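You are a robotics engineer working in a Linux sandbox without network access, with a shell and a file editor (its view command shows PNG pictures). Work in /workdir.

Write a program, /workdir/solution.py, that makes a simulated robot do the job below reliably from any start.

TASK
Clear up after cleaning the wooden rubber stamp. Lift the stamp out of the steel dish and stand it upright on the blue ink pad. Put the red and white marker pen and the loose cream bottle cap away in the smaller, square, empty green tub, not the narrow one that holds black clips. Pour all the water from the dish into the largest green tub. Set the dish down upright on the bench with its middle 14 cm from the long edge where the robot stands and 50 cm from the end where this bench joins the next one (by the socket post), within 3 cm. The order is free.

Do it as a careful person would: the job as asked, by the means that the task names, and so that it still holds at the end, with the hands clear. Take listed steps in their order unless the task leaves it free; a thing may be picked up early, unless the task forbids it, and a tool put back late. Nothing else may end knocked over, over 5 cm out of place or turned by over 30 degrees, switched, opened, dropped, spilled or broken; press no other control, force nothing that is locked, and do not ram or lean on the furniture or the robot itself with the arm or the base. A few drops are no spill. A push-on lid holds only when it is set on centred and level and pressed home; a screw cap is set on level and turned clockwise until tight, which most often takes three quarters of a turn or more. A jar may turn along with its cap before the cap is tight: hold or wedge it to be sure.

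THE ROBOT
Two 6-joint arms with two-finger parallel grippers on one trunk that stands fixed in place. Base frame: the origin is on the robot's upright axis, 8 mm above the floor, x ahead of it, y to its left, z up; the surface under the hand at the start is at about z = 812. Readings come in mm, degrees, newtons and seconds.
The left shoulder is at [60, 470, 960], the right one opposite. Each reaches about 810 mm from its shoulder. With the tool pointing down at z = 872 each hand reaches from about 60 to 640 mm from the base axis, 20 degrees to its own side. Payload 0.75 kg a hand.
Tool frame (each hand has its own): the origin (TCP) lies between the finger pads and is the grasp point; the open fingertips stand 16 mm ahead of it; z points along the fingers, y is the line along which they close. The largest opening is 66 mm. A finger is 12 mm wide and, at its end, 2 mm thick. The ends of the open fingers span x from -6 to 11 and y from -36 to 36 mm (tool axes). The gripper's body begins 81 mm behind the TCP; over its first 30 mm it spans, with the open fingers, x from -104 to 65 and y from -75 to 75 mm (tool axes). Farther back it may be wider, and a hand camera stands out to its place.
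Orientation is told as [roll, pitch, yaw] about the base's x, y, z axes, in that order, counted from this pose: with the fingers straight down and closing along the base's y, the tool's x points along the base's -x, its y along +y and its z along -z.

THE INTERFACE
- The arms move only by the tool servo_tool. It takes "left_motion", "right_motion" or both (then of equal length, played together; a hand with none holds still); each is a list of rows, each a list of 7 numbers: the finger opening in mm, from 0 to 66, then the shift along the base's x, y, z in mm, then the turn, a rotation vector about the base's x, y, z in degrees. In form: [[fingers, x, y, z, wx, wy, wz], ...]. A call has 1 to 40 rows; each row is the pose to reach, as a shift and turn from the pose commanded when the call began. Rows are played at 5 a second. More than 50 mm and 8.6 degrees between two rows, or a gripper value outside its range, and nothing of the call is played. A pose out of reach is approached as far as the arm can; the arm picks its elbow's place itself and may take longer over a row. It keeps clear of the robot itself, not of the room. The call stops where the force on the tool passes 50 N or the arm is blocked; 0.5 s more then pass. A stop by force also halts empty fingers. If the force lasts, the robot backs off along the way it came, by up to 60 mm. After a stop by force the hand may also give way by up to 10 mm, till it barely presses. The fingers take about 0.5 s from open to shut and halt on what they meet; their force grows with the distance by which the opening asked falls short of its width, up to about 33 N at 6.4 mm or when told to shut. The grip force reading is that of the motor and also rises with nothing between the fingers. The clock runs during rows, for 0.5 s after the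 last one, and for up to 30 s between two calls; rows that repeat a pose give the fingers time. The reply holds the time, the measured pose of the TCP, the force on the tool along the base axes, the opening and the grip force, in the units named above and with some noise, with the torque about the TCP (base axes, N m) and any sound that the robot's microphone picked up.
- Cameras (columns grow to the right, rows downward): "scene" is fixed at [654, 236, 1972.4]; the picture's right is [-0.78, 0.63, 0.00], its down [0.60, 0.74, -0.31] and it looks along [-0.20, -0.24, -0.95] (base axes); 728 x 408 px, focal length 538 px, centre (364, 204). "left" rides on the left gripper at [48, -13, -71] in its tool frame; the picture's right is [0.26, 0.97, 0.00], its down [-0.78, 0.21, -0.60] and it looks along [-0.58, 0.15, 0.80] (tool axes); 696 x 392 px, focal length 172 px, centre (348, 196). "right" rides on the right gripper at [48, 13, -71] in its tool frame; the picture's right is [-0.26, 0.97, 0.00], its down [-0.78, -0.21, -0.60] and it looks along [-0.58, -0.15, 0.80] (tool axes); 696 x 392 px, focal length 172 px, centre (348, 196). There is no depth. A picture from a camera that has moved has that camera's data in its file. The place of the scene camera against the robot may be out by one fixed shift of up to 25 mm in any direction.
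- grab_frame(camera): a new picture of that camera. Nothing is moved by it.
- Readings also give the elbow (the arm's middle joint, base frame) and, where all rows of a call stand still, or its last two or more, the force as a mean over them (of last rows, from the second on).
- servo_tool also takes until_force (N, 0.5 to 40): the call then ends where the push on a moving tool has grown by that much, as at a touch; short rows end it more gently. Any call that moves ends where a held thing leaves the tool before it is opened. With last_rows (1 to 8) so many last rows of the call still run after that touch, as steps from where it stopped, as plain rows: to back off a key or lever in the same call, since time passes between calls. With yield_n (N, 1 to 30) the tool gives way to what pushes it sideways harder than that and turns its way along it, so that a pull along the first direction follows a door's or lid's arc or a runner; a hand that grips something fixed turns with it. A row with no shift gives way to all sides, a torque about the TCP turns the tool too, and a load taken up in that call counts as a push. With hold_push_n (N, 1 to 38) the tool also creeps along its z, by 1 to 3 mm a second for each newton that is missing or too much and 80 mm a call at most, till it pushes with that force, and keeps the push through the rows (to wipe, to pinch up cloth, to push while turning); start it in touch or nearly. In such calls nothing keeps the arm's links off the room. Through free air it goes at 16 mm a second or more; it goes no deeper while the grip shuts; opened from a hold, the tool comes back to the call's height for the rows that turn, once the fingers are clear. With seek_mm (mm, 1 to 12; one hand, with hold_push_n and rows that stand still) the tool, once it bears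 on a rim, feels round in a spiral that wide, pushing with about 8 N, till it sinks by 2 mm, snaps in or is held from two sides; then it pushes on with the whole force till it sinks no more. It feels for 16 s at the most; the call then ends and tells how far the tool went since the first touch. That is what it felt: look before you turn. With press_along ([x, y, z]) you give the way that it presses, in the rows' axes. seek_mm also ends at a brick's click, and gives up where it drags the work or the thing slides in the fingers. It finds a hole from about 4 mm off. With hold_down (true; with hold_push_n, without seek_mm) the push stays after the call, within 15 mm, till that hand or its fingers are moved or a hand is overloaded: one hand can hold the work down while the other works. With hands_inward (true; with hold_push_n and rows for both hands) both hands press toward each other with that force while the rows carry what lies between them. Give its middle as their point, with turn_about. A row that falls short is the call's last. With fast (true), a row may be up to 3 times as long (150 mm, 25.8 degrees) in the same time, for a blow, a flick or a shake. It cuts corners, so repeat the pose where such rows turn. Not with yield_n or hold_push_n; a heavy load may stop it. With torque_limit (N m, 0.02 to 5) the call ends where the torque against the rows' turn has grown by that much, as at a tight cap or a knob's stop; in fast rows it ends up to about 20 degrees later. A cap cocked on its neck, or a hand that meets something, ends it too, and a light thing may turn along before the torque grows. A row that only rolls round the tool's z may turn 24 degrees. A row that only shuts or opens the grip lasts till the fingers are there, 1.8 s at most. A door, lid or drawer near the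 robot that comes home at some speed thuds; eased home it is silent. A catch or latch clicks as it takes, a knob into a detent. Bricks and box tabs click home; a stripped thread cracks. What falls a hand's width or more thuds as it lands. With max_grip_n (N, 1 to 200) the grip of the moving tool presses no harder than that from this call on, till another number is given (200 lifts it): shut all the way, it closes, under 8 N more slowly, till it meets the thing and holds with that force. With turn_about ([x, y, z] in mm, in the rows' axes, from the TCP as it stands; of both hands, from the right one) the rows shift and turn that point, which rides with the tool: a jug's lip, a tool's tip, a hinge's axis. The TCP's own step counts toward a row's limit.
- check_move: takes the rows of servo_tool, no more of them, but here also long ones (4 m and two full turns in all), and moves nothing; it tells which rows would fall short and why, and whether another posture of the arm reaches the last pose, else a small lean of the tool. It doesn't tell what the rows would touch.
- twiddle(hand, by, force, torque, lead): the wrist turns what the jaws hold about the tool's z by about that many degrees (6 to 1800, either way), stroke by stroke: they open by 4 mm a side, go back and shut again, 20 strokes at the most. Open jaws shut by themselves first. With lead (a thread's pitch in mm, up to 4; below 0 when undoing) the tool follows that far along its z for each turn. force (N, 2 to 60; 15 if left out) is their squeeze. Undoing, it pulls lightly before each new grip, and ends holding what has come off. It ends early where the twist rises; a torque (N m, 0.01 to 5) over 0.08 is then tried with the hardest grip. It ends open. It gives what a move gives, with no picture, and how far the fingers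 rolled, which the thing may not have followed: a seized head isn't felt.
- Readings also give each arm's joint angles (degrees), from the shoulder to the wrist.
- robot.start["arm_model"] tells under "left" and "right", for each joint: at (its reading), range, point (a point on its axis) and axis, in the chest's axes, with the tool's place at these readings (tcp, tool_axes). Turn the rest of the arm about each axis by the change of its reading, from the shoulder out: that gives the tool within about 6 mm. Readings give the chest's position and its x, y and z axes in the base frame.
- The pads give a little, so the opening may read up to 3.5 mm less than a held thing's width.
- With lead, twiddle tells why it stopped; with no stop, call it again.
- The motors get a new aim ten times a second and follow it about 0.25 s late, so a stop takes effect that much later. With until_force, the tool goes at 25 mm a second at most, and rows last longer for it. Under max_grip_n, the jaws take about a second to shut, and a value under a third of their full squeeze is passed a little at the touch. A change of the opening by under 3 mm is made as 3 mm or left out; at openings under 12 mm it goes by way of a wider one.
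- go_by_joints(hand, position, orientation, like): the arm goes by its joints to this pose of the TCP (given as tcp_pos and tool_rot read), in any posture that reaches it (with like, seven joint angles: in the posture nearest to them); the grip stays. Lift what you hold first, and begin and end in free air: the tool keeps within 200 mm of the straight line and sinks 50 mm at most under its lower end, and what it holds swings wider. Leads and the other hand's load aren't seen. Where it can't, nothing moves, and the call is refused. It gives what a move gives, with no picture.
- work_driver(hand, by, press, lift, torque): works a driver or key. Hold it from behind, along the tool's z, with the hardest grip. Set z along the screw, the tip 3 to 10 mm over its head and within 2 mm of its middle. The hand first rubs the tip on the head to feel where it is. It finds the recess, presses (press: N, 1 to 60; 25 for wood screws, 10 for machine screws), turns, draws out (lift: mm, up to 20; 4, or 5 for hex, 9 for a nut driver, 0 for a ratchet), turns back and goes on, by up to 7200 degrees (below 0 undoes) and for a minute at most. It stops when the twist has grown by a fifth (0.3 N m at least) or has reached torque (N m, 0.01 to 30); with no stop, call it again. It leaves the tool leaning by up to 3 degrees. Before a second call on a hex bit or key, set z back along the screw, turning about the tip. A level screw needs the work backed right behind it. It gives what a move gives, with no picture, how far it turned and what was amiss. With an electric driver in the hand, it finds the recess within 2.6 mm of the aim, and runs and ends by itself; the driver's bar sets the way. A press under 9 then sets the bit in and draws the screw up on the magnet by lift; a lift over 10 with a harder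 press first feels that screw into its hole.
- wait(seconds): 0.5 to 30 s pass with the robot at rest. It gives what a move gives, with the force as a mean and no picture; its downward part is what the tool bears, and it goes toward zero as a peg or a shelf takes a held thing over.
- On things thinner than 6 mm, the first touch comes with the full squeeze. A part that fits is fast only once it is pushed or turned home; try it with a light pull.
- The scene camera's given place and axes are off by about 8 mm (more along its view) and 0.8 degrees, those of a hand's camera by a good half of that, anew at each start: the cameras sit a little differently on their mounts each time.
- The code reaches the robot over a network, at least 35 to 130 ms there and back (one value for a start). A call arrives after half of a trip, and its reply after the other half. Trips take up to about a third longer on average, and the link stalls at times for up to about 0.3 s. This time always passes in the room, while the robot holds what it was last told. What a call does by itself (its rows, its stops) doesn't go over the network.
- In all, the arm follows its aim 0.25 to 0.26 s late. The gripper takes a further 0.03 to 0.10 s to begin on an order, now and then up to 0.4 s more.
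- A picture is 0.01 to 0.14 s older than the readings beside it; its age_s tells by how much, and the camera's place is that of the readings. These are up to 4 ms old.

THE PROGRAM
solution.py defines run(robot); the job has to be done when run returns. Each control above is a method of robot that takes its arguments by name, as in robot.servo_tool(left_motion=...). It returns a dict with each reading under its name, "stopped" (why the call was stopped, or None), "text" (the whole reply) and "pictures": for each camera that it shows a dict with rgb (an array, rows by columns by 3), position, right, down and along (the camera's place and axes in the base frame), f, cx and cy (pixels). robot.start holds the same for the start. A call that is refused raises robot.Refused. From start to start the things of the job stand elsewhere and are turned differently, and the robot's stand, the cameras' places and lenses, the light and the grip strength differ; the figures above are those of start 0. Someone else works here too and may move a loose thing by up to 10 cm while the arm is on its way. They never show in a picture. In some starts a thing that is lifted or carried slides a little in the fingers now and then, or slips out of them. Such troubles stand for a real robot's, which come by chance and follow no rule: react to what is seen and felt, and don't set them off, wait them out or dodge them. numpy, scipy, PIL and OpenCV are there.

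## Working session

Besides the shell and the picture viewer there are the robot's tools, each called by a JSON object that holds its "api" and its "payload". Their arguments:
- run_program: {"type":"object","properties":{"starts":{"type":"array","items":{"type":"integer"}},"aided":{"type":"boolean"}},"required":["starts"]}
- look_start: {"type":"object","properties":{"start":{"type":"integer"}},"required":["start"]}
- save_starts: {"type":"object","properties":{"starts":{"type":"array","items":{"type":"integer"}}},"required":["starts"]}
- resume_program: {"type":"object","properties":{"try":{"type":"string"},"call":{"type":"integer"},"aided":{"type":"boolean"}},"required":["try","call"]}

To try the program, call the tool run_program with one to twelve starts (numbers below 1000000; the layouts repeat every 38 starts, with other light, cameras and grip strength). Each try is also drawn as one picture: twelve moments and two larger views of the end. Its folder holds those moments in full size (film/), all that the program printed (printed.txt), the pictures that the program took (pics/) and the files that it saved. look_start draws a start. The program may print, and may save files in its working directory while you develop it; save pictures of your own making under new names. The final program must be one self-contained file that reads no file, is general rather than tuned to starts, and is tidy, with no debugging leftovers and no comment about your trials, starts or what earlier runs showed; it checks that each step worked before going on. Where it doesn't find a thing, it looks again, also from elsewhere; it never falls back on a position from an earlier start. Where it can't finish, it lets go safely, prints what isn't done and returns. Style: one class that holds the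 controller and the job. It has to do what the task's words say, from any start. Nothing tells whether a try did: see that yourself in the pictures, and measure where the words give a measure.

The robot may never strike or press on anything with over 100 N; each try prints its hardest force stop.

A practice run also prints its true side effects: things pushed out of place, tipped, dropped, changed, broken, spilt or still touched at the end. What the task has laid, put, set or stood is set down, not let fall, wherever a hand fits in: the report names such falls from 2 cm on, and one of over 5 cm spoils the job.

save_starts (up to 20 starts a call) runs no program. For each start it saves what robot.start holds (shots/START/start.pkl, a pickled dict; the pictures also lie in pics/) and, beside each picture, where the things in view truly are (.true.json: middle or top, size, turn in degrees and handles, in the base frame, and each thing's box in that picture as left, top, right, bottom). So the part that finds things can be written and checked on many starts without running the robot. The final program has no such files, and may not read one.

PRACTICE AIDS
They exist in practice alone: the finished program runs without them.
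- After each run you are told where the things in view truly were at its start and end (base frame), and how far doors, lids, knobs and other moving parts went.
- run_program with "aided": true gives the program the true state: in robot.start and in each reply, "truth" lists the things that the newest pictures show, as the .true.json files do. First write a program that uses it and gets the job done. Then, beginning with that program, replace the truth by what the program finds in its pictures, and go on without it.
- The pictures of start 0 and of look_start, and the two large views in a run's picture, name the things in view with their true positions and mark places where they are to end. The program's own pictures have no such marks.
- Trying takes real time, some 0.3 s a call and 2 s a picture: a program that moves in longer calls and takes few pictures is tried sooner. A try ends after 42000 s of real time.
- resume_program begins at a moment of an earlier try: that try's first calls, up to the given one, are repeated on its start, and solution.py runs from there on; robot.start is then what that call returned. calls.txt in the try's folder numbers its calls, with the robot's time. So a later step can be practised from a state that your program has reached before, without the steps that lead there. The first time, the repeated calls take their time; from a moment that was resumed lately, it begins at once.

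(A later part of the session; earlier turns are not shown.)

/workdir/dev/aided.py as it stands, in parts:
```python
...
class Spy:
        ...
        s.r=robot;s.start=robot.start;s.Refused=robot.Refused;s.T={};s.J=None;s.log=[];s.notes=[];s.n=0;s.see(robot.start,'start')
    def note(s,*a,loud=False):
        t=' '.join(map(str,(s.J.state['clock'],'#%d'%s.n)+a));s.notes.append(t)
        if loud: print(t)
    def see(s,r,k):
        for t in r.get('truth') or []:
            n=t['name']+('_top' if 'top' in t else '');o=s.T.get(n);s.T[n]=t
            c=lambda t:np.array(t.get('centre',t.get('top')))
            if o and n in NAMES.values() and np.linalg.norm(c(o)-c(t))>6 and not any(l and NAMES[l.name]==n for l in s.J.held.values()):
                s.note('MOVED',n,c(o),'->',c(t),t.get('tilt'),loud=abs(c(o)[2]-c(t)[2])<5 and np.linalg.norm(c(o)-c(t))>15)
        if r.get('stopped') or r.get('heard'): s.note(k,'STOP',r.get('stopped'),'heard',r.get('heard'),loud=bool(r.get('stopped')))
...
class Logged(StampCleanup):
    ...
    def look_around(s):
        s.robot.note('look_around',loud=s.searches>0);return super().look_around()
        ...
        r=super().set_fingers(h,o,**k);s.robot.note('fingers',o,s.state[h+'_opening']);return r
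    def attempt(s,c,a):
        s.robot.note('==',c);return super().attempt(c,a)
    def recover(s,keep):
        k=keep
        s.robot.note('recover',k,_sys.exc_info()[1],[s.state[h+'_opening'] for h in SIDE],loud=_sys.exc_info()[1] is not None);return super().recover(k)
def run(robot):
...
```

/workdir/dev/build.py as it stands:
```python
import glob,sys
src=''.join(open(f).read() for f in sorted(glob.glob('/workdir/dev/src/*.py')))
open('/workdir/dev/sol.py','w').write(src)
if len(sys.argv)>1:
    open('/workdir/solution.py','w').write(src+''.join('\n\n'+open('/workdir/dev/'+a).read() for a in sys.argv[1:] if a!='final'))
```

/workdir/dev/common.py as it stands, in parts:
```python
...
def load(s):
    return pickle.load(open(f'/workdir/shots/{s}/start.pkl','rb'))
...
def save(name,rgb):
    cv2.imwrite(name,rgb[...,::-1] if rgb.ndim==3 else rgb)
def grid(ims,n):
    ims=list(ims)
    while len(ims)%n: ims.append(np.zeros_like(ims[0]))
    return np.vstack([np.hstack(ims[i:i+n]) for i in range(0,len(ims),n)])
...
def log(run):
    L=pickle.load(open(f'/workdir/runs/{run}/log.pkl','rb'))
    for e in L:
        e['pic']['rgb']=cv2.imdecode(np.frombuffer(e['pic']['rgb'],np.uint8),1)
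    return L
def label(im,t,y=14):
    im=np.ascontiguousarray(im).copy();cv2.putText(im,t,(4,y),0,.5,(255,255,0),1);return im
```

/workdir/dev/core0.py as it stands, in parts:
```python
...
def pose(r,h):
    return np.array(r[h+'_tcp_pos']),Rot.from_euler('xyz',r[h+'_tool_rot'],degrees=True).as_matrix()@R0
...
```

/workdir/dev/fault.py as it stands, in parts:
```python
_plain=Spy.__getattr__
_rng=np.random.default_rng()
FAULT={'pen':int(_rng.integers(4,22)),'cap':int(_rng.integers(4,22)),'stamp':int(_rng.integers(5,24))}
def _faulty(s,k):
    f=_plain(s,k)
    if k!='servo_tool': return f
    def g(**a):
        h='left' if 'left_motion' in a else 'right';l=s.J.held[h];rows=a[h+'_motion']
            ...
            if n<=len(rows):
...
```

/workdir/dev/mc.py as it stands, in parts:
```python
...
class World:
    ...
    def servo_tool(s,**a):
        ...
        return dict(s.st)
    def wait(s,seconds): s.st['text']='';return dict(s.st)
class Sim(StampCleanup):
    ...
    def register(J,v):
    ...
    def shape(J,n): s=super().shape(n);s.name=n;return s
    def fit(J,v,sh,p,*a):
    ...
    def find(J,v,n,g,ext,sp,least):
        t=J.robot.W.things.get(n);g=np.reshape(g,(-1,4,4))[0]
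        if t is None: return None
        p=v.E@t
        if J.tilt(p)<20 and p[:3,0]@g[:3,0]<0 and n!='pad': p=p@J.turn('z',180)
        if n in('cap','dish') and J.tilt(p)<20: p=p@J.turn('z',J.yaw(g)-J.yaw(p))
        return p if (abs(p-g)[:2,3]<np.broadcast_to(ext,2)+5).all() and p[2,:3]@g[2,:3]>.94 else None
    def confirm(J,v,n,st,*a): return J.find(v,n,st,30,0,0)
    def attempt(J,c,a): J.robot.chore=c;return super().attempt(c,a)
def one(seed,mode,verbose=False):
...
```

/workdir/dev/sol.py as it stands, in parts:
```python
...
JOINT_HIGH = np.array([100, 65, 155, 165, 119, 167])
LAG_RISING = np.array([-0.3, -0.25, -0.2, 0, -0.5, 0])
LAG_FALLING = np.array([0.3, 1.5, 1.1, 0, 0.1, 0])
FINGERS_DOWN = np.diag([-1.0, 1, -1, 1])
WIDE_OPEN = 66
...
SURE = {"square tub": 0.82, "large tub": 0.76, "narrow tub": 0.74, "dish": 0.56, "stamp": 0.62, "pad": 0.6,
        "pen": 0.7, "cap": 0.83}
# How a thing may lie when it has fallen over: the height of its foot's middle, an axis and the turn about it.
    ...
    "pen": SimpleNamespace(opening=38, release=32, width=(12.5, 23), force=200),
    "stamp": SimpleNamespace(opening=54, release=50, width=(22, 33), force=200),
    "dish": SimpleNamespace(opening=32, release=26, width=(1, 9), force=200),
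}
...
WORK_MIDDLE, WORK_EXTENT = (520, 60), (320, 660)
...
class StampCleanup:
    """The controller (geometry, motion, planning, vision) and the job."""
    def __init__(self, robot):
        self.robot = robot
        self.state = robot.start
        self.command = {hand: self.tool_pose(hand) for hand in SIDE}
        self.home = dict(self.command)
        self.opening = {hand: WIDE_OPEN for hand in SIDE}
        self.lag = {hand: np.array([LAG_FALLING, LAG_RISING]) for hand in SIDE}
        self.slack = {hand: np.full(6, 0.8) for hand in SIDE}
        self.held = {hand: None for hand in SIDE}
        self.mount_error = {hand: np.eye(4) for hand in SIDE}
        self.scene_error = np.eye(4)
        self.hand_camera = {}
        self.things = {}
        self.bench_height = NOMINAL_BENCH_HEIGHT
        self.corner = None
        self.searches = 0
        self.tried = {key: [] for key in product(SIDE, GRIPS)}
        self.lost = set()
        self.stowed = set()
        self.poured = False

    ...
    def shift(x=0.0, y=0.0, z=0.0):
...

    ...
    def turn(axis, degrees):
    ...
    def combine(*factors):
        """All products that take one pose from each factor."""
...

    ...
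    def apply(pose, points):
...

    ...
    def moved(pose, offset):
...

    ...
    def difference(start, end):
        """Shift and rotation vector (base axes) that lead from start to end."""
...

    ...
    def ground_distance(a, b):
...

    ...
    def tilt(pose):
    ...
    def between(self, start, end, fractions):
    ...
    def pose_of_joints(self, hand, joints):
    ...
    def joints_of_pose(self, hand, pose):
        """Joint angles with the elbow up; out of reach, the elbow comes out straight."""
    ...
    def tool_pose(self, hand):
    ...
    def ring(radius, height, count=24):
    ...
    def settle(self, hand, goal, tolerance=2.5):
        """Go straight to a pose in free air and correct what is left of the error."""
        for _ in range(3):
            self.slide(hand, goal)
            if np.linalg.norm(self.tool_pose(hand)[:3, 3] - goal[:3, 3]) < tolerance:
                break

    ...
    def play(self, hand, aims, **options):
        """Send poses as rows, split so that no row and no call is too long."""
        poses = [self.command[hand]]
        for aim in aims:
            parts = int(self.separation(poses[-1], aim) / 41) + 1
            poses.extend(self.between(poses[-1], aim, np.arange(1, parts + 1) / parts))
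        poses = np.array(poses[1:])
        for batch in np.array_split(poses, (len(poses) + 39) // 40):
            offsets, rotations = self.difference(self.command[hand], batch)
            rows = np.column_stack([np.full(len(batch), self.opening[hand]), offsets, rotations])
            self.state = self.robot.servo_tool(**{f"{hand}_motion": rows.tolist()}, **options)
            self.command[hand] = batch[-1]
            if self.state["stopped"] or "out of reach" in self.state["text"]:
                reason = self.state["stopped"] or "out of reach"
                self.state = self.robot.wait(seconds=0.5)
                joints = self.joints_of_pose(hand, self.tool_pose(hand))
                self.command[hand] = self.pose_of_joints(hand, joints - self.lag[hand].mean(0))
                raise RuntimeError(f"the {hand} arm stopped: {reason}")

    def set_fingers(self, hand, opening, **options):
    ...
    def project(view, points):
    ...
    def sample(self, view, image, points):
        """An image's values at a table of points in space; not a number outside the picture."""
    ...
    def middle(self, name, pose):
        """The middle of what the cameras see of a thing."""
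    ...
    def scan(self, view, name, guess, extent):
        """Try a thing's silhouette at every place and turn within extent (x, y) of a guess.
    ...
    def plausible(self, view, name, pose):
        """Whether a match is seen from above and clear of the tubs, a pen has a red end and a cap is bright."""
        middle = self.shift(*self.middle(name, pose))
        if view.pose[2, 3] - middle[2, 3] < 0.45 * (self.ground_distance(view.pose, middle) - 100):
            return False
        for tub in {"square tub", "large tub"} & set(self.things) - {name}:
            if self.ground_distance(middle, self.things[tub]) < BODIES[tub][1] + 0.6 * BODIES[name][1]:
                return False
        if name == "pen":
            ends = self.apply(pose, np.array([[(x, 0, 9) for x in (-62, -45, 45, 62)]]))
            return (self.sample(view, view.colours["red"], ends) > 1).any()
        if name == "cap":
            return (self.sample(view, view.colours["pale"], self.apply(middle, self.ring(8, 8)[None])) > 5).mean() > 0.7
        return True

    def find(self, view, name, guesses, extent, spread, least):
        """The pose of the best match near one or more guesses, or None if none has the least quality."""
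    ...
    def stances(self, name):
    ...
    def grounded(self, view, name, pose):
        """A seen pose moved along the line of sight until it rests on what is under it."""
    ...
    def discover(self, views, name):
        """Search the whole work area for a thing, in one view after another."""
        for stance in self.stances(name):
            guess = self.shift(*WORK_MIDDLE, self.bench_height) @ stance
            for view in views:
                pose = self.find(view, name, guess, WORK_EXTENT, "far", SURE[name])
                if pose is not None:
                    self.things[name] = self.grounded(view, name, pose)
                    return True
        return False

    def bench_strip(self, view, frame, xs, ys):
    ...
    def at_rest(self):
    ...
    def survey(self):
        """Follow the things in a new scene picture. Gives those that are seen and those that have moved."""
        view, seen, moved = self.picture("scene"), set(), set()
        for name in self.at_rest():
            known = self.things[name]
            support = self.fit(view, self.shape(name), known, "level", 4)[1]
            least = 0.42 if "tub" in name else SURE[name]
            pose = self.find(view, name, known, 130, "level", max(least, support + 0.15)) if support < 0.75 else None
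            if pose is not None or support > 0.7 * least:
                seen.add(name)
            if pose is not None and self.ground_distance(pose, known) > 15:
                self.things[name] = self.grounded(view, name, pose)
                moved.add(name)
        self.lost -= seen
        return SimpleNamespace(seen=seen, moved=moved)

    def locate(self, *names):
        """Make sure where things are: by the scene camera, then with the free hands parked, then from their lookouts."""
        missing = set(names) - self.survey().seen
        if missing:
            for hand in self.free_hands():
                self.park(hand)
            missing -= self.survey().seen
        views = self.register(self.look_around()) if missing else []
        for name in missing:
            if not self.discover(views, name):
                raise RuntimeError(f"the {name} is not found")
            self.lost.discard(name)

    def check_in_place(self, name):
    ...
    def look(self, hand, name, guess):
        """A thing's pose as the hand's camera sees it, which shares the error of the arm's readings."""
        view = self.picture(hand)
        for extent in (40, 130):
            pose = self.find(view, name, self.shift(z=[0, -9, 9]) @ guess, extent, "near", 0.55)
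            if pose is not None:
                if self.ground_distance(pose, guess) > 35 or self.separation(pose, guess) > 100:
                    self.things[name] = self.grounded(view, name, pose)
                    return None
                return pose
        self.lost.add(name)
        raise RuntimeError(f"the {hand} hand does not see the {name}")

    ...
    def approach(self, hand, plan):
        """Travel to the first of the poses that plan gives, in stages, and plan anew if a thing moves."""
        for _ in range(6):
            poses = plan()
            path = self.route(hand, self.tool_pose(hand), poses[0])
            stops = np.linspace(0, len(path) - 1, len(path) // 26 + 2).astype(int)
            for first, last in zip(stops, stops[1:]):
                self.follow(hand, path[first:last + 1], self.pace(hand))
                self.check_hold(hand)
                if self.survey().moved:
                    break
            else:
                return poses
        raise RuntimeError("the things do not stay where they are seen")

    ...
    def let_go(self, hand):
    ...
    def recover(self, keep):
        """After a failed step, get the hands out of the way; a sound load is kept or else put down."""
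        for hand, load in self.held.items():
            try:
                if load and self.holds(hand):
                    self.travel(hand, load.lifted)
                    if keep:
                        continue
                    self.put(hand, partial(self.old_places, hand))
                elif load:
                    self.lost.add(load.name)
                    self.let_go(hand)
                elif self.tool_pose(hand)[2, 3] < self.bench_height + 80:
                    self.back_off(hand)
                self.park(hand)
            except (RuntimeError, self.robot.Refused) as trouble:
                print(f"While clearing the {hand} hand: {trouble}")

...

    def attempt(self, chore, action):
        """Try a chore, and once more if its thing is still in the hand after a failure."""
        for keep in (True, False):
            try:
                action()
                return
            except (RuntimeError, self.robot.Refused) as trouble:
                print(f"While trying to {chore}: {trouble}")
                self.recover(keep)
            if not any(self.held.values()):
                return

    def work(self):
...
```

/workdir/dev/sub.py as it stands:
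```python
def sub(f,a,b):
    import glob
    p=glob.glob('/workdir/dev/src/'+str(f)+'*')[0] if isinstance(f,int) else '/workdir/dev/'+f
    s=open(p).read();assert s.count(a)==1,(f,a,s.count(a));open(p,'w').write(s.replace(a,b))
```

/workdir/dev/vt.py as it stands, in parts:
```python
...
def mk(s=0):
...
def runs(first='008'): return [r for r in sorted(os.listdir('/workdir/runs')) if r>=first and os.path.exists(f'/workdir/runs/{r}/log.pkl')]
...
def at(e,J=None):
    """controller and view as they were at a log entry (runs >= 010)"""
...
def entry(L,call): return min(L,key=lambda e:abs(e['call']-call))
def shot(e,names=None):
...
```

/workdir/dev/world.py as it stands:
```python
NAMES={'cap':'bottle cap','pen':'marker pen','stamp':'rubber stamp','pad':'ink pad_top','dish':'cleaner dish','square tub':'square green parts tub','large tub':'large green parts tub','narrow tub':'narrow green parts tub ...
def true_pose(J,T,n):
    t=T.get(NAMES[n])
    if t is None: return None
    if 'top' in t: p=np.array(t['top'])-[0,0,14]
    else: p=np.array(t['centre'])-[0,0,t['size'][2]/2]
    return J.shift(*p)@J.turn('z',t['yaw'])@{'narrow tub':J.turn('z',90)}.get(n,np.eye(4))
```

```bash
cd /workdir/dev; cat > t37.py <<'E'
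from vt import *
ims=[]
for r in (57,58,59,60):
    L=log('014_start%d'%r);E=[e for e in L if e['cam']=='scene' and e['tag'][:2]==['survey','work']]
    e=E[0];J,v=at(e)
    for n in('stamp','cap'):
        t=e['T'][NAMES[n]];P=J.shift(*t['centre']);c=J.project(v,np.array([t['centre']]))[0];k=6;o=c-24
        ims.append(label(cv2.warpAffine(v.raw,np.array([[k,0,-o[0]*k],[0,k,-o[1]*k]]),(288,288),flags=cv2.INTER_CUBIC),'%d %s %s'%(r,n,t['tilt'])))
    E=[e for e in L if e['cam']=='right' and e['tag'][:2]==['look','take'] and 'ink_stamp' in e['tag'] and e['T']['rubber stamp']['tilt']>30]
    ims.append(cv2.resize(shot(E[0],['stamp']),(512,288),interpolation=cv2.INTER_AREA))
save('../tmp/a.png',grid(ims,3))
E
python3 t37.py
```

```text
(no output)
```

View /workdir/tmp/a.png

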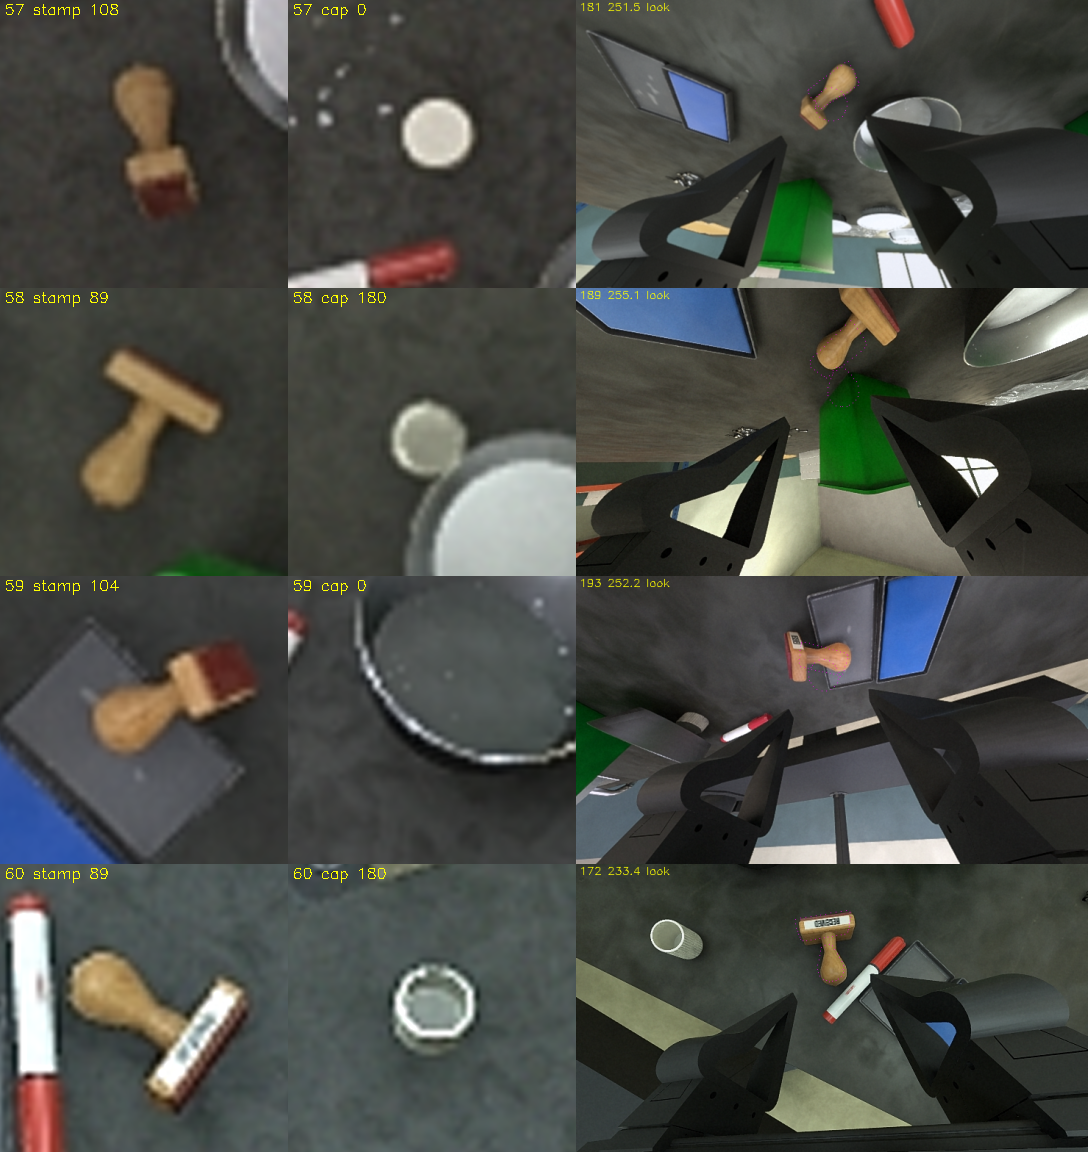

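```bash
cd /workdir/dev; cat > exp.py <<'E'
np.set_printoptions(suppress=True,linewidth=200,precision=1)
def run(robot):
    J=StampCleanup(robot);h='right'
    P=J.shift(480,-400,1050)@J.turn('y',-35)@J.turn('z',30)@FINGERS_DOWN
    def probe(t,ref):
        z=[66,0,0,0,0,0,0];J.state=robot.servo_tool(right_motion=[[66,0,0,d,0,0,0] for d in(15,30,45,60,45,30,15,5,0,0)])
        print(t,np.ravel(J.difference(ref,J.tool_pose(h))))
    J.play(h,list(J.between(J.command[h],P,np.linspace(.05,1,15))));probe('known',P)
    Q=J.moved(P,[0,0,40]);r=Rotation.from_matrix((Q@FINGERS_DOWN)[:3,:3]).as_euler('xyz',degrees=True)
    t=J.state['clock'];J.state=robot.go_by_joints(hand=h,position=Q[:3,3].tolist(),orientation=r.tolist(),like=J.state['right_joint angles'])
    M=J.tool_pose(h);print('gbj',J.state['clock']-t,np.ravel(J.difference(Q,M)),J.state['stopped'],[k for k in J.state if not k.startswith(('left_','right_'))]);probe('vs given',Q)
    J.state=robot.servo_tool(right_motion=[[66,0,0,d,0,0,0] for d in range(5,80,5)],until_force=3);M=J.tool_pose(h);print(J.state['stopped'],np.ravel(J.difference(Q,M)))
    J.state=robot.wait(seconds=.5);print('wait',np.ravel(J.difference(M,J.tool_pose(h))));probe('vs measured',M)
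    M=J.tool_pose(h);t=J.state['clock'];J.state=robot.go_by_joints(hand=h,position=J.state['right_tcp_pos'],orientation=J.state['right_tool_rot'],like=J.state['right_joint angles'])
    print('gbj here',J.state['clock']-t,np.ravel(J.difference(M,J.tool_pose(h))));probe('vs given',M)
    J.state=robot.servo_tool(right_motion=[[66,d,0,d/3,0,0,0] for d in range(20,360,20)]);M=J.tool_pose(h)
    print(J.state['stopped'],{k:v for k,v in J.state.items() if 'reach' in k})
    J.state=robot.servo_tool(right_motion=[[66,-d,0,0,0,0,0] for d in range(20,201,20)]);probe('oor vs measured',J.moved(M,[-200,0,0]))
E
python3 build.py exp.py
```

```text
(no output)
```

{"api": "run_program", "payload": {"starts": [58], "aided": true}}

```text
start 58: the program ran to its end; ended at 25 s after 12 calls; force stops 0; side effects: none; picture: runs/015_start58/film.png
truly, at the start (base frame, mm): rubber stamp middle [587.0, 6.0, 869.0], turned 93.0 degrees; ink pad top [444.0, -271.0, 840.0], turned 43.0 degrees; marker pen middle [374.0, 20.0, 835.0], turned -111.0 degrees; square green parts tub middle [697.0, -196.0, 911.0], turned 35.0 degrees; bottle cap middle [442.0, 78.0, 837.0], turned 93.0 degrees; cleaner dish middle [587.0, 6.0, 848.0], turned 93.0 degrees; large green parts tub middle [587.0, 336.0, 921.0], turned -158.0 degrees; black packing bench top [871.0, -398.0, 826.0], turned 93.0 degrees; sealer plug middle [399.0, 676.0, 926.0], turned 93.0 degrees; ink pad middle [419.0, -245.0, 834.0], turned 43.0 degrees
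truly, at the end (base frame, mm): rubber stamp middle [587.0, 6.0, 869.0], turned 93.0 degrees; ink pad top [444.0, -271.0, 840.0], turned 43.0 degrees; marker pen middle [374.0, 20.0, 835.0], turned -111.0 degrees; square green parts tub middle [697.0, -196.0, 911.0], turned 35.0 degrees; bottle cap middle [442.0, 78.0, 837.0], turned 93.0 degrees; cleaner dish middle [587.0, 6.0, 848.0], turned 93.0 degrees; large green parts tub middle [587.0, 336.0, 921.0], turned -158.0 degrees; black packing bench top [871.0, -398.0, 826.0], turned 93.0 degrees; sealer plug middle [399.0, 676.0, 926.0], turned 93.0 degrees; ink pad middle [419.0, -245.0, 834.0], turned 43.0 degrees; spring clip middle [643.0, -515.0, 834.0], turned 30.0 degrees; spring clip middle [643.0, -532.0, 835.0], turned 32.0 degrees; spring clip middle [664.0, -534.0, 839.0], turned 76.0 degrees; spring clip middle [641.0, -561.0, 834.0], turned -17.0 degrees; spring clip middle [668.0, -519.0, 832.0], turned 81.0 degrees; spring clip middle [684.0, -531.0, 833.0], turned 131.0 degrees
known [-2.  -0.2  1.   0.2  0.1  0.2]
gbj 0.9000000000000004 [ -1.2  -2.  -10.   -0.4   1.2  -0.2] None ['stopped', 'text', 'clock', 'chest position', 'chest axes', 'truth', 'pictures']
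vs given [ 0.2  0.2 -4.4 -0.2  0.8  0. ]
stopped in row 3 (right hand): the force on the tool changed by as much as was asked; the commanded pose now lies on the row's line, as far along as the tool got [-1.1 -0.2 -4.  -0.3  1.2 -0. ]
wait [0.1 0.  0.  0.  0.  0. ]
vs measured [ 1.4  0.6  1.6  0.1 -0.2  0.2]
gbj here 0.7999999999999989 [-0.2  0.  -1.6 -0.   0.2 -0.1]
vs given [ 0.4  0.3 -4.8 -0.1  0.9  0.1]
None {'right hand out of reach, approached as far as the arm can': 'row 10 (row 10: the arm is stretched; short by 23.0 mm and 0.0 degrees)'}
oor vs measured [ 2.7  0.4  0.  -0.2  0.4  0. ]
```

```bash
cd /workdir/dev; cat > /tmp/e.py <<'E'
from sub import sub
sub(2,'''                self.state = self.robot.wait(seconds=0.5)
                joints = self.joints_of_pose(hand, self.tool_pose(hand))
                self.command[hand] = self.pose_of_joints(hand, joints - self.lag[hand].mean(0))
                raise RuntimeError(f"the {hand} arm stopped: {reason}")
''','''                self.hold_still(hand)
                raise RuntimeError(f"the {hand} arm stopped: {reason}")

    def hold_still(self, hand):
        """Command the pose where the arm stands, so that the command is known again after a stop."""
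        self.command[hand] = self.tool_pose(hand)
        self.slack[hand] = np.full(6, RESTING_SLACK)
        position, orientation, like = (self.state[f"{hand}_{key}"] for key in ("tcp_pos", "tool_rot", "joint angles"))
        self.state = self.robot.go_by_joints(hand=hand, position=position, orientation=orientation, like=like)
''')
sub(0,"np.full(6, 0.8)","np.full(6, RESTING_SLACK)")
sub(0,'''LAG_RISING = np''','''# How far friction leaves each joint off its command, and where between the two a joint at rest is.
LAG_RISING = np''')
sub(0,'''FINGERS_DOWN = np''','''RESTING_SLACK = 0.8
FINGERS_DOWN = np''')
sub(0,"width=(1, 9)","width=(1.3, 9)")
sub('mc.py',"    def wait(s,seconds)","    def go_by_joints(s,hand,**k): s.cmd[hand]=s.read[hand];s.st['text']='';return dict(s.st)\n    def wait(s,seconds)")
E
PYTHONPATH=. python3 /tmp/e.py; python3 build.py world.py aided.py fault.py
cat > t38.py <<'E'
from vt import *
def top(J,v,n,g,ext,sp):
    o=[]
    for s,c in J.scan(v,n,g,np.broadcast_to(ext,2)):
        p,su=J.fit(v,J.shape(n),s,sp);o.append(((su+c)/2,p))
    return sorted(o,key=lambda a:-a[0])
for r in (57,58,59,60):
    L=log('014_start%d'%r);e=[e for e in L if e['cam']=='scene' and e['tag'][:2]==['survey','work']][0]
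    H=[e for e in L if e['cam']=='right' and e['tag'][:2]==['look','take'] and 'ink_stamp' in e['tag'] and e['T']['rubber stamp']['tilt']>30][:1]
    for e in [e,entry(L,20)]+H:
        J,v=at(e);t=e['T']['rubber stamp'];o=[];t0=time.time()
        for st in J.stances('stamp'):
            T=top(J,v,'stamp',J.shift(*WORK_MIDDLE,J.bench_height)@st,WORK_EXTENT,'far')
            o+=['%.2f/%.2f %s'%(T[0][0],T[1][0] if len(T)>1 else 0,((J.grounded(v,'stamp',T[0][1])@J.shift(z=39))[:3,3]-t['centre']).round().astype(int))] if T else ['-']
        print(r,e['cam'],t['tilt'],*o,'%.1fs'%(time.time()-t0),sep=' | ')
    for e in [e for e in L if e['cam']=='scene' and e['tag'][:2]==['survey','work']][:1]+[entry(L,20)]:
        J,v=at(e);t=e['T']['bottle cap'];o=[]
        for q,p in top(J,v,'cap',J.shift(*WORK_MIDDLE,J.bench_height),WORK_EXTENT,'far')[:3]:
            m=J.shift(*J.middle('cap',p));o.append('%.2f d%.0f c%.1f r%.1f'%(q,np.linalg.norm(m[:2,3]-t['centre'][:2]),*[np.percentile(J.sample(v,v.colours['pale'],J.apply(m,J.ring(a,10)[None])),30) for a in(8,15.5)]))
        print('   cap',t['tilt'],*o,sep=' | ')
E
python3 t38.py
```

```text
57 | scene | 108 | 0.71/0.32 [ 0 12 17] | 0.45/0.43 [-3  1 -6] | 0.50/0.49 [10  9 12] | 0.79/0.73 [ 4  5 -3] | 1.3s
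57 | scene | 0 | 0.82/0.29 [-4 -1  3] | 0.45/0.42 [ -9 -35 -24] | 0.48/0.46 [-26   1  -2] | 0.56/0.51 [ -4  10 -18] | 1.3s
57 | right | 108 | 0.52/0.41 [-18  25  18] | 0.45/0.39 [ 2 -5 -5] | 0.43/0.38 [-12   6  13] | 0.70/0.47 [ 4 -1 -3] | 1.3s
   cap | 0 | 0.99 d7 c6.5 r6.7 | 0.98 d7 c6.5 r6.7 | 0.98 d7 c6.5 r6.7
   cap | 0 | 0.98 d6 c6.5 r6.5 | 0.98 d6 c6.5 r6.5 | 0.98 d6 c6.5 r6.5
58 | scene | 89 | 0.65/0.64 [  4 -11  24] | 0.80/0.47 [ 0 -3  1] | 0.84/0.49 [-3 -1 19] | 0.76/0.68 [ 2 -6  3] | 1.3s
58 | scene | 0 | 0.84/0.30 [-2  0 -1] | 0.51/0.49 [-11 -34 -28] | 0.47/0.47 [-23  -3  -6] | 0.60/0.55 [ -3   8 -21] | 1.3s
58 | right | 89 | 0.40/0.31 [-7 34 24] | 0.57/0.56 [-10   5   1] | 0.48/0.34 [-27   7  19] | 0.40/0.38 [-8 -1  3] | 1.3s
   cap | 180 | 0.96 d5 c4.5 r4.8 | 0.73 d540 c3.4 r3.4 | 0.67 d505 c3.4 r3.4
   cap | 0 | 0.99 d0 c7.7 r7.7 | 0.99 d0 c7.7 r7.6 | 0.99 d0 c7.7 r7.6
59 | scene | 104 | 0.78/0.39 [-2  4  9] | 0.47/0.46 [  2  -1 -15] | 0.55/0.46 [ 1 17  3] | 0.78/0.72 [  4  13 -12] | 1.3s
59 | scene | 0 | 0.90/0.36 [3 2 3] | 0.50/0.44 [ 35   1 -20] | 0.47/0.46 [-17   2  -2] | 0.60/0.55 [  4  11 -18] | 1.3s
59 | right | 104 | 0.46/0.40 [18 13  7] | 0.59/0.37 [  3   4 -16] | 0.44/0.33 [9 3 2] | 0.70/0.46 [  6   3 -14] | 1.3s
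   cap | 0 | 0.66 d99 c3.7 r3.3 | 0.66 d515 c3.7 r3.7 | 0.63 d672 c1.3 r1.5
   cap | 0 | 0.98 d4 c7.7 r7.9 | 0.98 d4 c7.7 r7.9 | 0.98 d4 c7.7 r7.8
60 | scene | 89 | 0.64/0.43 [  3 -16  26] | 0.74/0.51 [5 1 3] | 0.74/0.51 [10 -1 21] | 0.65/0.58 [ 5 -6  5] | 1.3s
60 | scene | 0 | 0.91/0.42 [4 1 1] | 0.56/0.43 [-32  22 -26] | 0.53/0.46 [ 3 -6 -4] | 0.67/0.65 [-28  26 -24] | 1.3s
60 | right | 89 | 0.54/0.47 [  3 -12  26] | 0.74/0.39 [ 2 -5  3] | 0.52/0.34 [ 3 -3 21] | 0.62/0.56 [-3  0  5] | 1.3s
   cap | 180 | 0.95 d12 c4.7 r6.2 | 0.63 d344 c2.0 r2.5 | 0.62 d479 c4.4 r4.3
   cap | 0 | 0.95 d6 c8.1 r8.1 | 0.95 d5 c8.1 r8.1 | 0.94 d5 c8.1 r8.1
```

```bash
cd /workdir/dev; cat > t39.py <<'E'
from vt import *
exec(open('t38.py').read().split('for r in')[0])
bad=[];good=[]
for r in runs('011'):
    L=log(r);E=[e for e in L if 'look_around' in e['tag'][:2] and e['tag'][0]!='calibrate'][:16]+[e for e in L if e['tag'][0]=='is_stowed'][:4]
    for e in E:
        J,v=at(e);t=e['T']['bottle cap']
        for q,p in top(J,v,'cap',J.shift(*WORK_MIDDLE,J.bench_height),WORK_EXTENT,'far')[:4]:
            m=J.shift(*J.middle('cap',p));d=np.linalg.norm(m[:2,3]-t['centre'][:2])
            if v.pose[2, 3] - m[2, 3] < 0.45 * (J.ground_distance(v.pose, m) - 100): continue
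            b=[round(float(np.percentile(J.sample(v,v.colours['pale'],J.apply(m,J.ring(a,10)[None])),30)),1) for a in(8,15.5)]
            if d>70 and q>.76: bad.append((round(q,2),*b,e['cam'],r[-2:],m[:2,3].round().tolist()))
            if d<70 and t['tilt']>100 and q>.8 and t['centre'][2]<850 and r>'014': good.append((round(q,2),*b,e['cam'],r[-2:]))
print(len(bad));[print(*b) for b in sorted(bad,key=lambda b:-b[0])[:22]];print(*sorted(set(' '.join(map(str,g)) for g in good))[:30],sep=' | ')
E
python3 t39.py
```

```text
23
0.87 2.9 4.6 left 58 [437.0, 15.0]
0.83 6.0 5.3 right 50 [610.0, 122.0]
0.82 2.7 2.3 scene 57 [417.0, -38.0]
0.8 5.4 4.9 right 65 [574.0, 157.0]
0.8 3.5 3.6 left 88 [466.0, 60.0]
0.79 5.4 5.3 right 63 [795.0, 176.0]
0.79 3.5 3.7 left 88 [464.0, 61.0]
0.78 3.5 3.7 scene 50 [496.0, -291.0]
0.78 3.5 3.6 scene 50 [496.0, -291.0]
0.78 4.8 4.6 right 65 [558.0, 12.0]
0.78 6.2 5.2 left 54 [832.0, 484.0]
0.78 4.9 5.3 left 56 [510.0, 86.0]
0.78 5.3 4.9 left 88 [845.0, 169.0]
0.78 6.6 5.9 left 58 [605.0, 45.0]
0.78 4.4 5.2 left 58 [775.0, 455.0]
0.77 6.1 5.4 left 53 [814.0, 471.0]
0.77 2.7 2.3 scene 57 [418.0, -44.0]
0.77 7.5 7.0 left 59 [856.0, 34.0]
0.76 7.0 5.2 right 50 [636.0, 191.0]
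0.76 3.4 3.5 scene 50 [495.0, -292.0]
0.76 2.6 2.8 left 88 [505.0, 10.0]
0.76 5.0 5.6 left 56 [514.0, 85.0]
0.85 3.1 4.6 left 58 | 0.91 3.6 6.1 left 60 | 0.92 3.6 4.5 right 58 | 0.92 3.8 6.2 left 60 | 0.93 3.3 5.0 right 58 | 0.93 4.6 6.2 scene 60 | 0.94 4.2 5.0 scene 58 | 0.95 3.3 6.3 left 60 | 0.97 3.9 4.5 right 58 | 0.99 3.5 4.4 right 60 | 0.99 3.7 4.4 right 60 | 0.99 3.7 4.5 right 60
```

```bash
cd /workdir/dev; cat > /tmp/e.py <<'E'
from sub import sub
sub(4,'''            return (self.sample(view, view.colours["pale"], self.apply(middle, self.ring(8, 8)[None])) > 5).mean() > 0.7
''','''            rim = self.apply(middle, self.ring(15.5 if self.tilt(pose) < 20 else 6, 10)[None])
            return (self.sample(view, view.colours["pale"], rim) > 3.9).mean() > 0.7
''')
sub(0,'"cap": 0.83','"cap": 0.85')
sub(4,'''        for stance in self.stances(name):
            guess = self.shift(*WORK_MIDDLE, self.bench_height) @ stance
            for view in views:
                pose = self.find(view, name, guess, WORK_EXTENT, "far", SURE[name])
                if pose is not None:
                    self.things[name] = self.grounded(view, name, pose)
                    return True
        return False
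''','''        guesses = self.shift(*WORK_MIDDLE, self.bench_height) @ self.stances(name)
        for view in views:
            pose = self.find(view, name, guesses, WORK_EXTENT, "far", SURE[name])
            if pose is not None:
                self.things[name] = self.grounded(view, name, pose)
                self.lost.discard(name)
                return True
        return False
''')
sub(5,'''        for name in self.at_rest():
            known = self.things[name]
''','''        for name in self.at_rest():
            if name in self.lost:
                moved |= {name} if self.discover([view], name) else set()
                continue
            known = self.things[name]
''')
sub(5,'''        self.lost -= seen
        return SimpleNamespace(seen=seen, moved=moved)''','''        return SimpleNamespace(seen=seen | moved, moved=moved)''')
sub(5,'''                raise RuntimeError(f"the {name} is not found")
            self.lost.discard(name)
''','''                raise RuntimeError(f"the {name} is not found")
''')
sub(5,'''        for extent in (40, 130):
            pose = self.find(view, name, self.shift(z=[0, -9, 9]) @ guess, extent, "near", 0.55)
''','''        stances = self.shift(*self.middle(name, guess)[:2], self.bench_height) @ self.stances(name)
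        guesses = self.combine(self.shift(z=[0, -9, 9]), [guess, *stances[stances[:, 2, :3] @ guess[2, :3] < 0.95]])
        for extent in (45, 130):
            pose = self.find(view, name, guesses, extent, "near", 0.55)
''')
sub(6,'''                    self.lost.add(load.name)
                    self.let_go(hand)
''','''                    self.things[load.name] = self.shift(*self.tool_pose(hand)[:2, 3], self.bench_height)
                    self.lost.add(load.name)
                    self.let_go(hand)
''')
E
PYTHONPATH=. python3 /tmp/e.py; python3 build.py world.py aided.py fault.py
cat > t40.py <<'E'
from vt import *
R={}
for r in runs('011'):
    for e in log(r):
        if e['tag'][0]!='look': continue
        J,v=at(e);tp=J.tool_pose(e['cam'])
        for n in('stamp','cap'):
            t=e['T'][NAMES[n]]
            if n in J.things and np.linalg.norm(tp[:3,3]-t['centre'])<110 and ('ink_stamp' in e['tag'])==(n=='stamp') and t['tilt']<10:
                q=[]
                for st in [J.things[n]]+list(J.shift(*J.middle(n,J.things[n])[:2],J.bench_height)@J.stances(n))[1:]:
                    J.find(v,n,J.shift(z=[0,-9,9])@st,45,'near',0);q.append(J.quality)
                R.setdefault(n,[]).append((round(q[0]-max(q[1:]),2),round(q[0],2),r[:3]+r[-2:],e['call']))
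for n in R: print(n,len(R[n]),[' '.join(map(str,x)) for x in sorted(R[n])[:8]])
R={}
for s in range(38):
    J=mk(s);v=view(J,'scene',J.state['pictures']['scene'])
    for n in('stamp','cap'):
        q=[]
        for st in J.stances(n): J.find(v,n,J.shift(*WORK_MIDDLE,J.bench_height)@st,WORK_EXTENT,'far',0);q.append(J.quality)
        R.setdefault(n,[]).append((round(q[0]-max(q[1:]),2),round(q[0],2),s))
for n in R: print(n,len(R[n]),[' '.join(map(str,x)) for x in sorted(R[n])[:8]],min(x[1] for x in R[n]))
E
python3 t40.py
```

```text
cap 43 ['-0.84 0 01459 30', '-0.1 0.44 01459 144', '0 0 01457 30', '0 0 01457 95', '0 0 01457 143', '0.11 0.98 01388 56', '0.11 0.99 01163 61', '0.11 0.99 01253 50']
stamp 59 ['0.08 0.72 01150 179', '0.12 0.64 01388 111', '0.12 0.73 01150 162', '0.19 0.75 01139 92', '0.2 0.75 01150 165', '0.2 0.81 01288 94', '0.21 0.65 01288 90', '0.21 0.7 01388 88']
stamp 38 ['0.13 0.82 0', '0.14 0.76 27', '0.21 0.79 26', '0.21 0.83 37', '0.22 0.83 34', '0.22 0.86 12', '0.22 0.86 17', '0.23 0.81 2'] 0.76
cap 38 ['-0.02 0.87 1', '-0.01 0.87 36', '-0.01 0.93 23', '0.01 0.91 28', '0.01 0.93 27', '0.02 0.93 7', '0.02 0.95 12', '0.04 0.96 17'] 0.87
```

```bash
cd /workdir/dev; cat > /tmp/e.py <<'E'
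from sub import sub
sub(4,'''        guesses = self.shift(*WORK_MIDDLE, self.bench_height) @ self.stances(name)
''','''        guesses = self.shift(*WORK_MIDDLE, self.bench_height) @ (self.stances(name) if name in self.lost else np.eye(4))
''')
sub(5,'''        views = self.register(self.look_around()) if missing else []
''','''        self.lost |= missing
        views = self.register(self.look_around()) if missing else []
''')
sub(6,'''                    self.things[load.name] = self.shift(*self.tool_pose(hand)[:2, 3], self.bench_height)
''','''                    x, y = (self.tool_pose(hand) @ load.in_hand)[:2, 3]
                    self.things[load.name] = self.shift(x, y, self.bench_height)
''')
sub(0,"width=(22, 33)","width=(12, 33)")
sub(6,'''    def attempt(self, chore, action):
        """Try a chore, and once more if its thing is still in the hand after a failure."""
        for keep in (True, False):
            try:
                action()
                return
            except (RuntimeError, self.robot.Refused) as trouble:
                print(f"While trying to {chore}: {trouble}")
                self.recover(keep)
            if not any(self.held.values()):
                return
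''','''    def attempt(self, chore, action, done):
        """Try a chore until it is done; after every second failure its thing is put down and taken anew."""
        for keep in (True, False, True, False):
            if done():
                return
            try:
                action()
            except (RuntimeError, self.robot.Refused) as trouble:
                print(f"While trying to {chore}: {trouble}")
                self.recover(keep)
''')
sub(6,'''        for _ in range(6):
            for chore, action, done in chores:
                if not done():
                    self.attempt(chore, action)
''','''        for _ in range(3):
            for chore in chores:
                self.attempt(*chore)
''')
sub('aided.py','''    def attempt(s,c,a):
        s.robot.note('==',c);return super().attempt(c,a)''','''    def attempt(s,c,a,d):
        return super().attempt(c,lambda:(s.robot.note('==',c),a()),d)''')
sub('aided.py',"loud=_sys.exc_info()[1] is not None","loud=False")
sub('aided.py',",loud=abs(c(o)[2]-c(t)[2])<5 and np.linalg.norm(c(o)-c(t))>15","")
sub('mc.py',"def attempt(J,c,a): J.robot.chore=c;return super().attempt(c,a)","def attempt(J,c,a,d): J.robot.chore=c;return super().attempt(c,a,d)")
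sub('mc.py','''        t=J.robot.W.things.get(n);g=np.reshape(g,(-1,4,4))[0]
        if t is None: return None
''','''        t=J.robot.W.things.get(n);g=np.reshape(g,(-1,4,4))
        if t is None: return None
        g=g[(g[:,2,:3]@t[2,:3]).argmax()]
''')
sub('fault.py',"FAULT={'pen':int(_rng.integers(4,22)),'cap':int(_rng.integers(4,22)),'stamp':int(_rng.integers(5,24))}","FAULT={'pen':int(_rng.integers(3,8)),'cap':int(_rng.integers(3,10)),'stamp':int(_rng.integers(3,9)),'dish':int(_rng.integers(3,6))}")
E
PYTHONPATH=. python3 /tmp/e.py; python3 build.py world.py aided.py fault.py; timeout 500 python3 mc.py slip 0 40 | grep -E "FAIL|CRASH" | cut -c1-300
```

```text
4 4 FAIL ['stamp', 'dish'] 103s/2 (16, 'put the cap ') ['fell stamp 80 [548. -15.] tilt 60'] ['stand the stamp on the ink pad: the stamp is not held', 'stand the stamp on the ink pad: the stamp is out of reach', 'pour the water into the large tub: the stamp is still in the dish', 'set the dish down 
```

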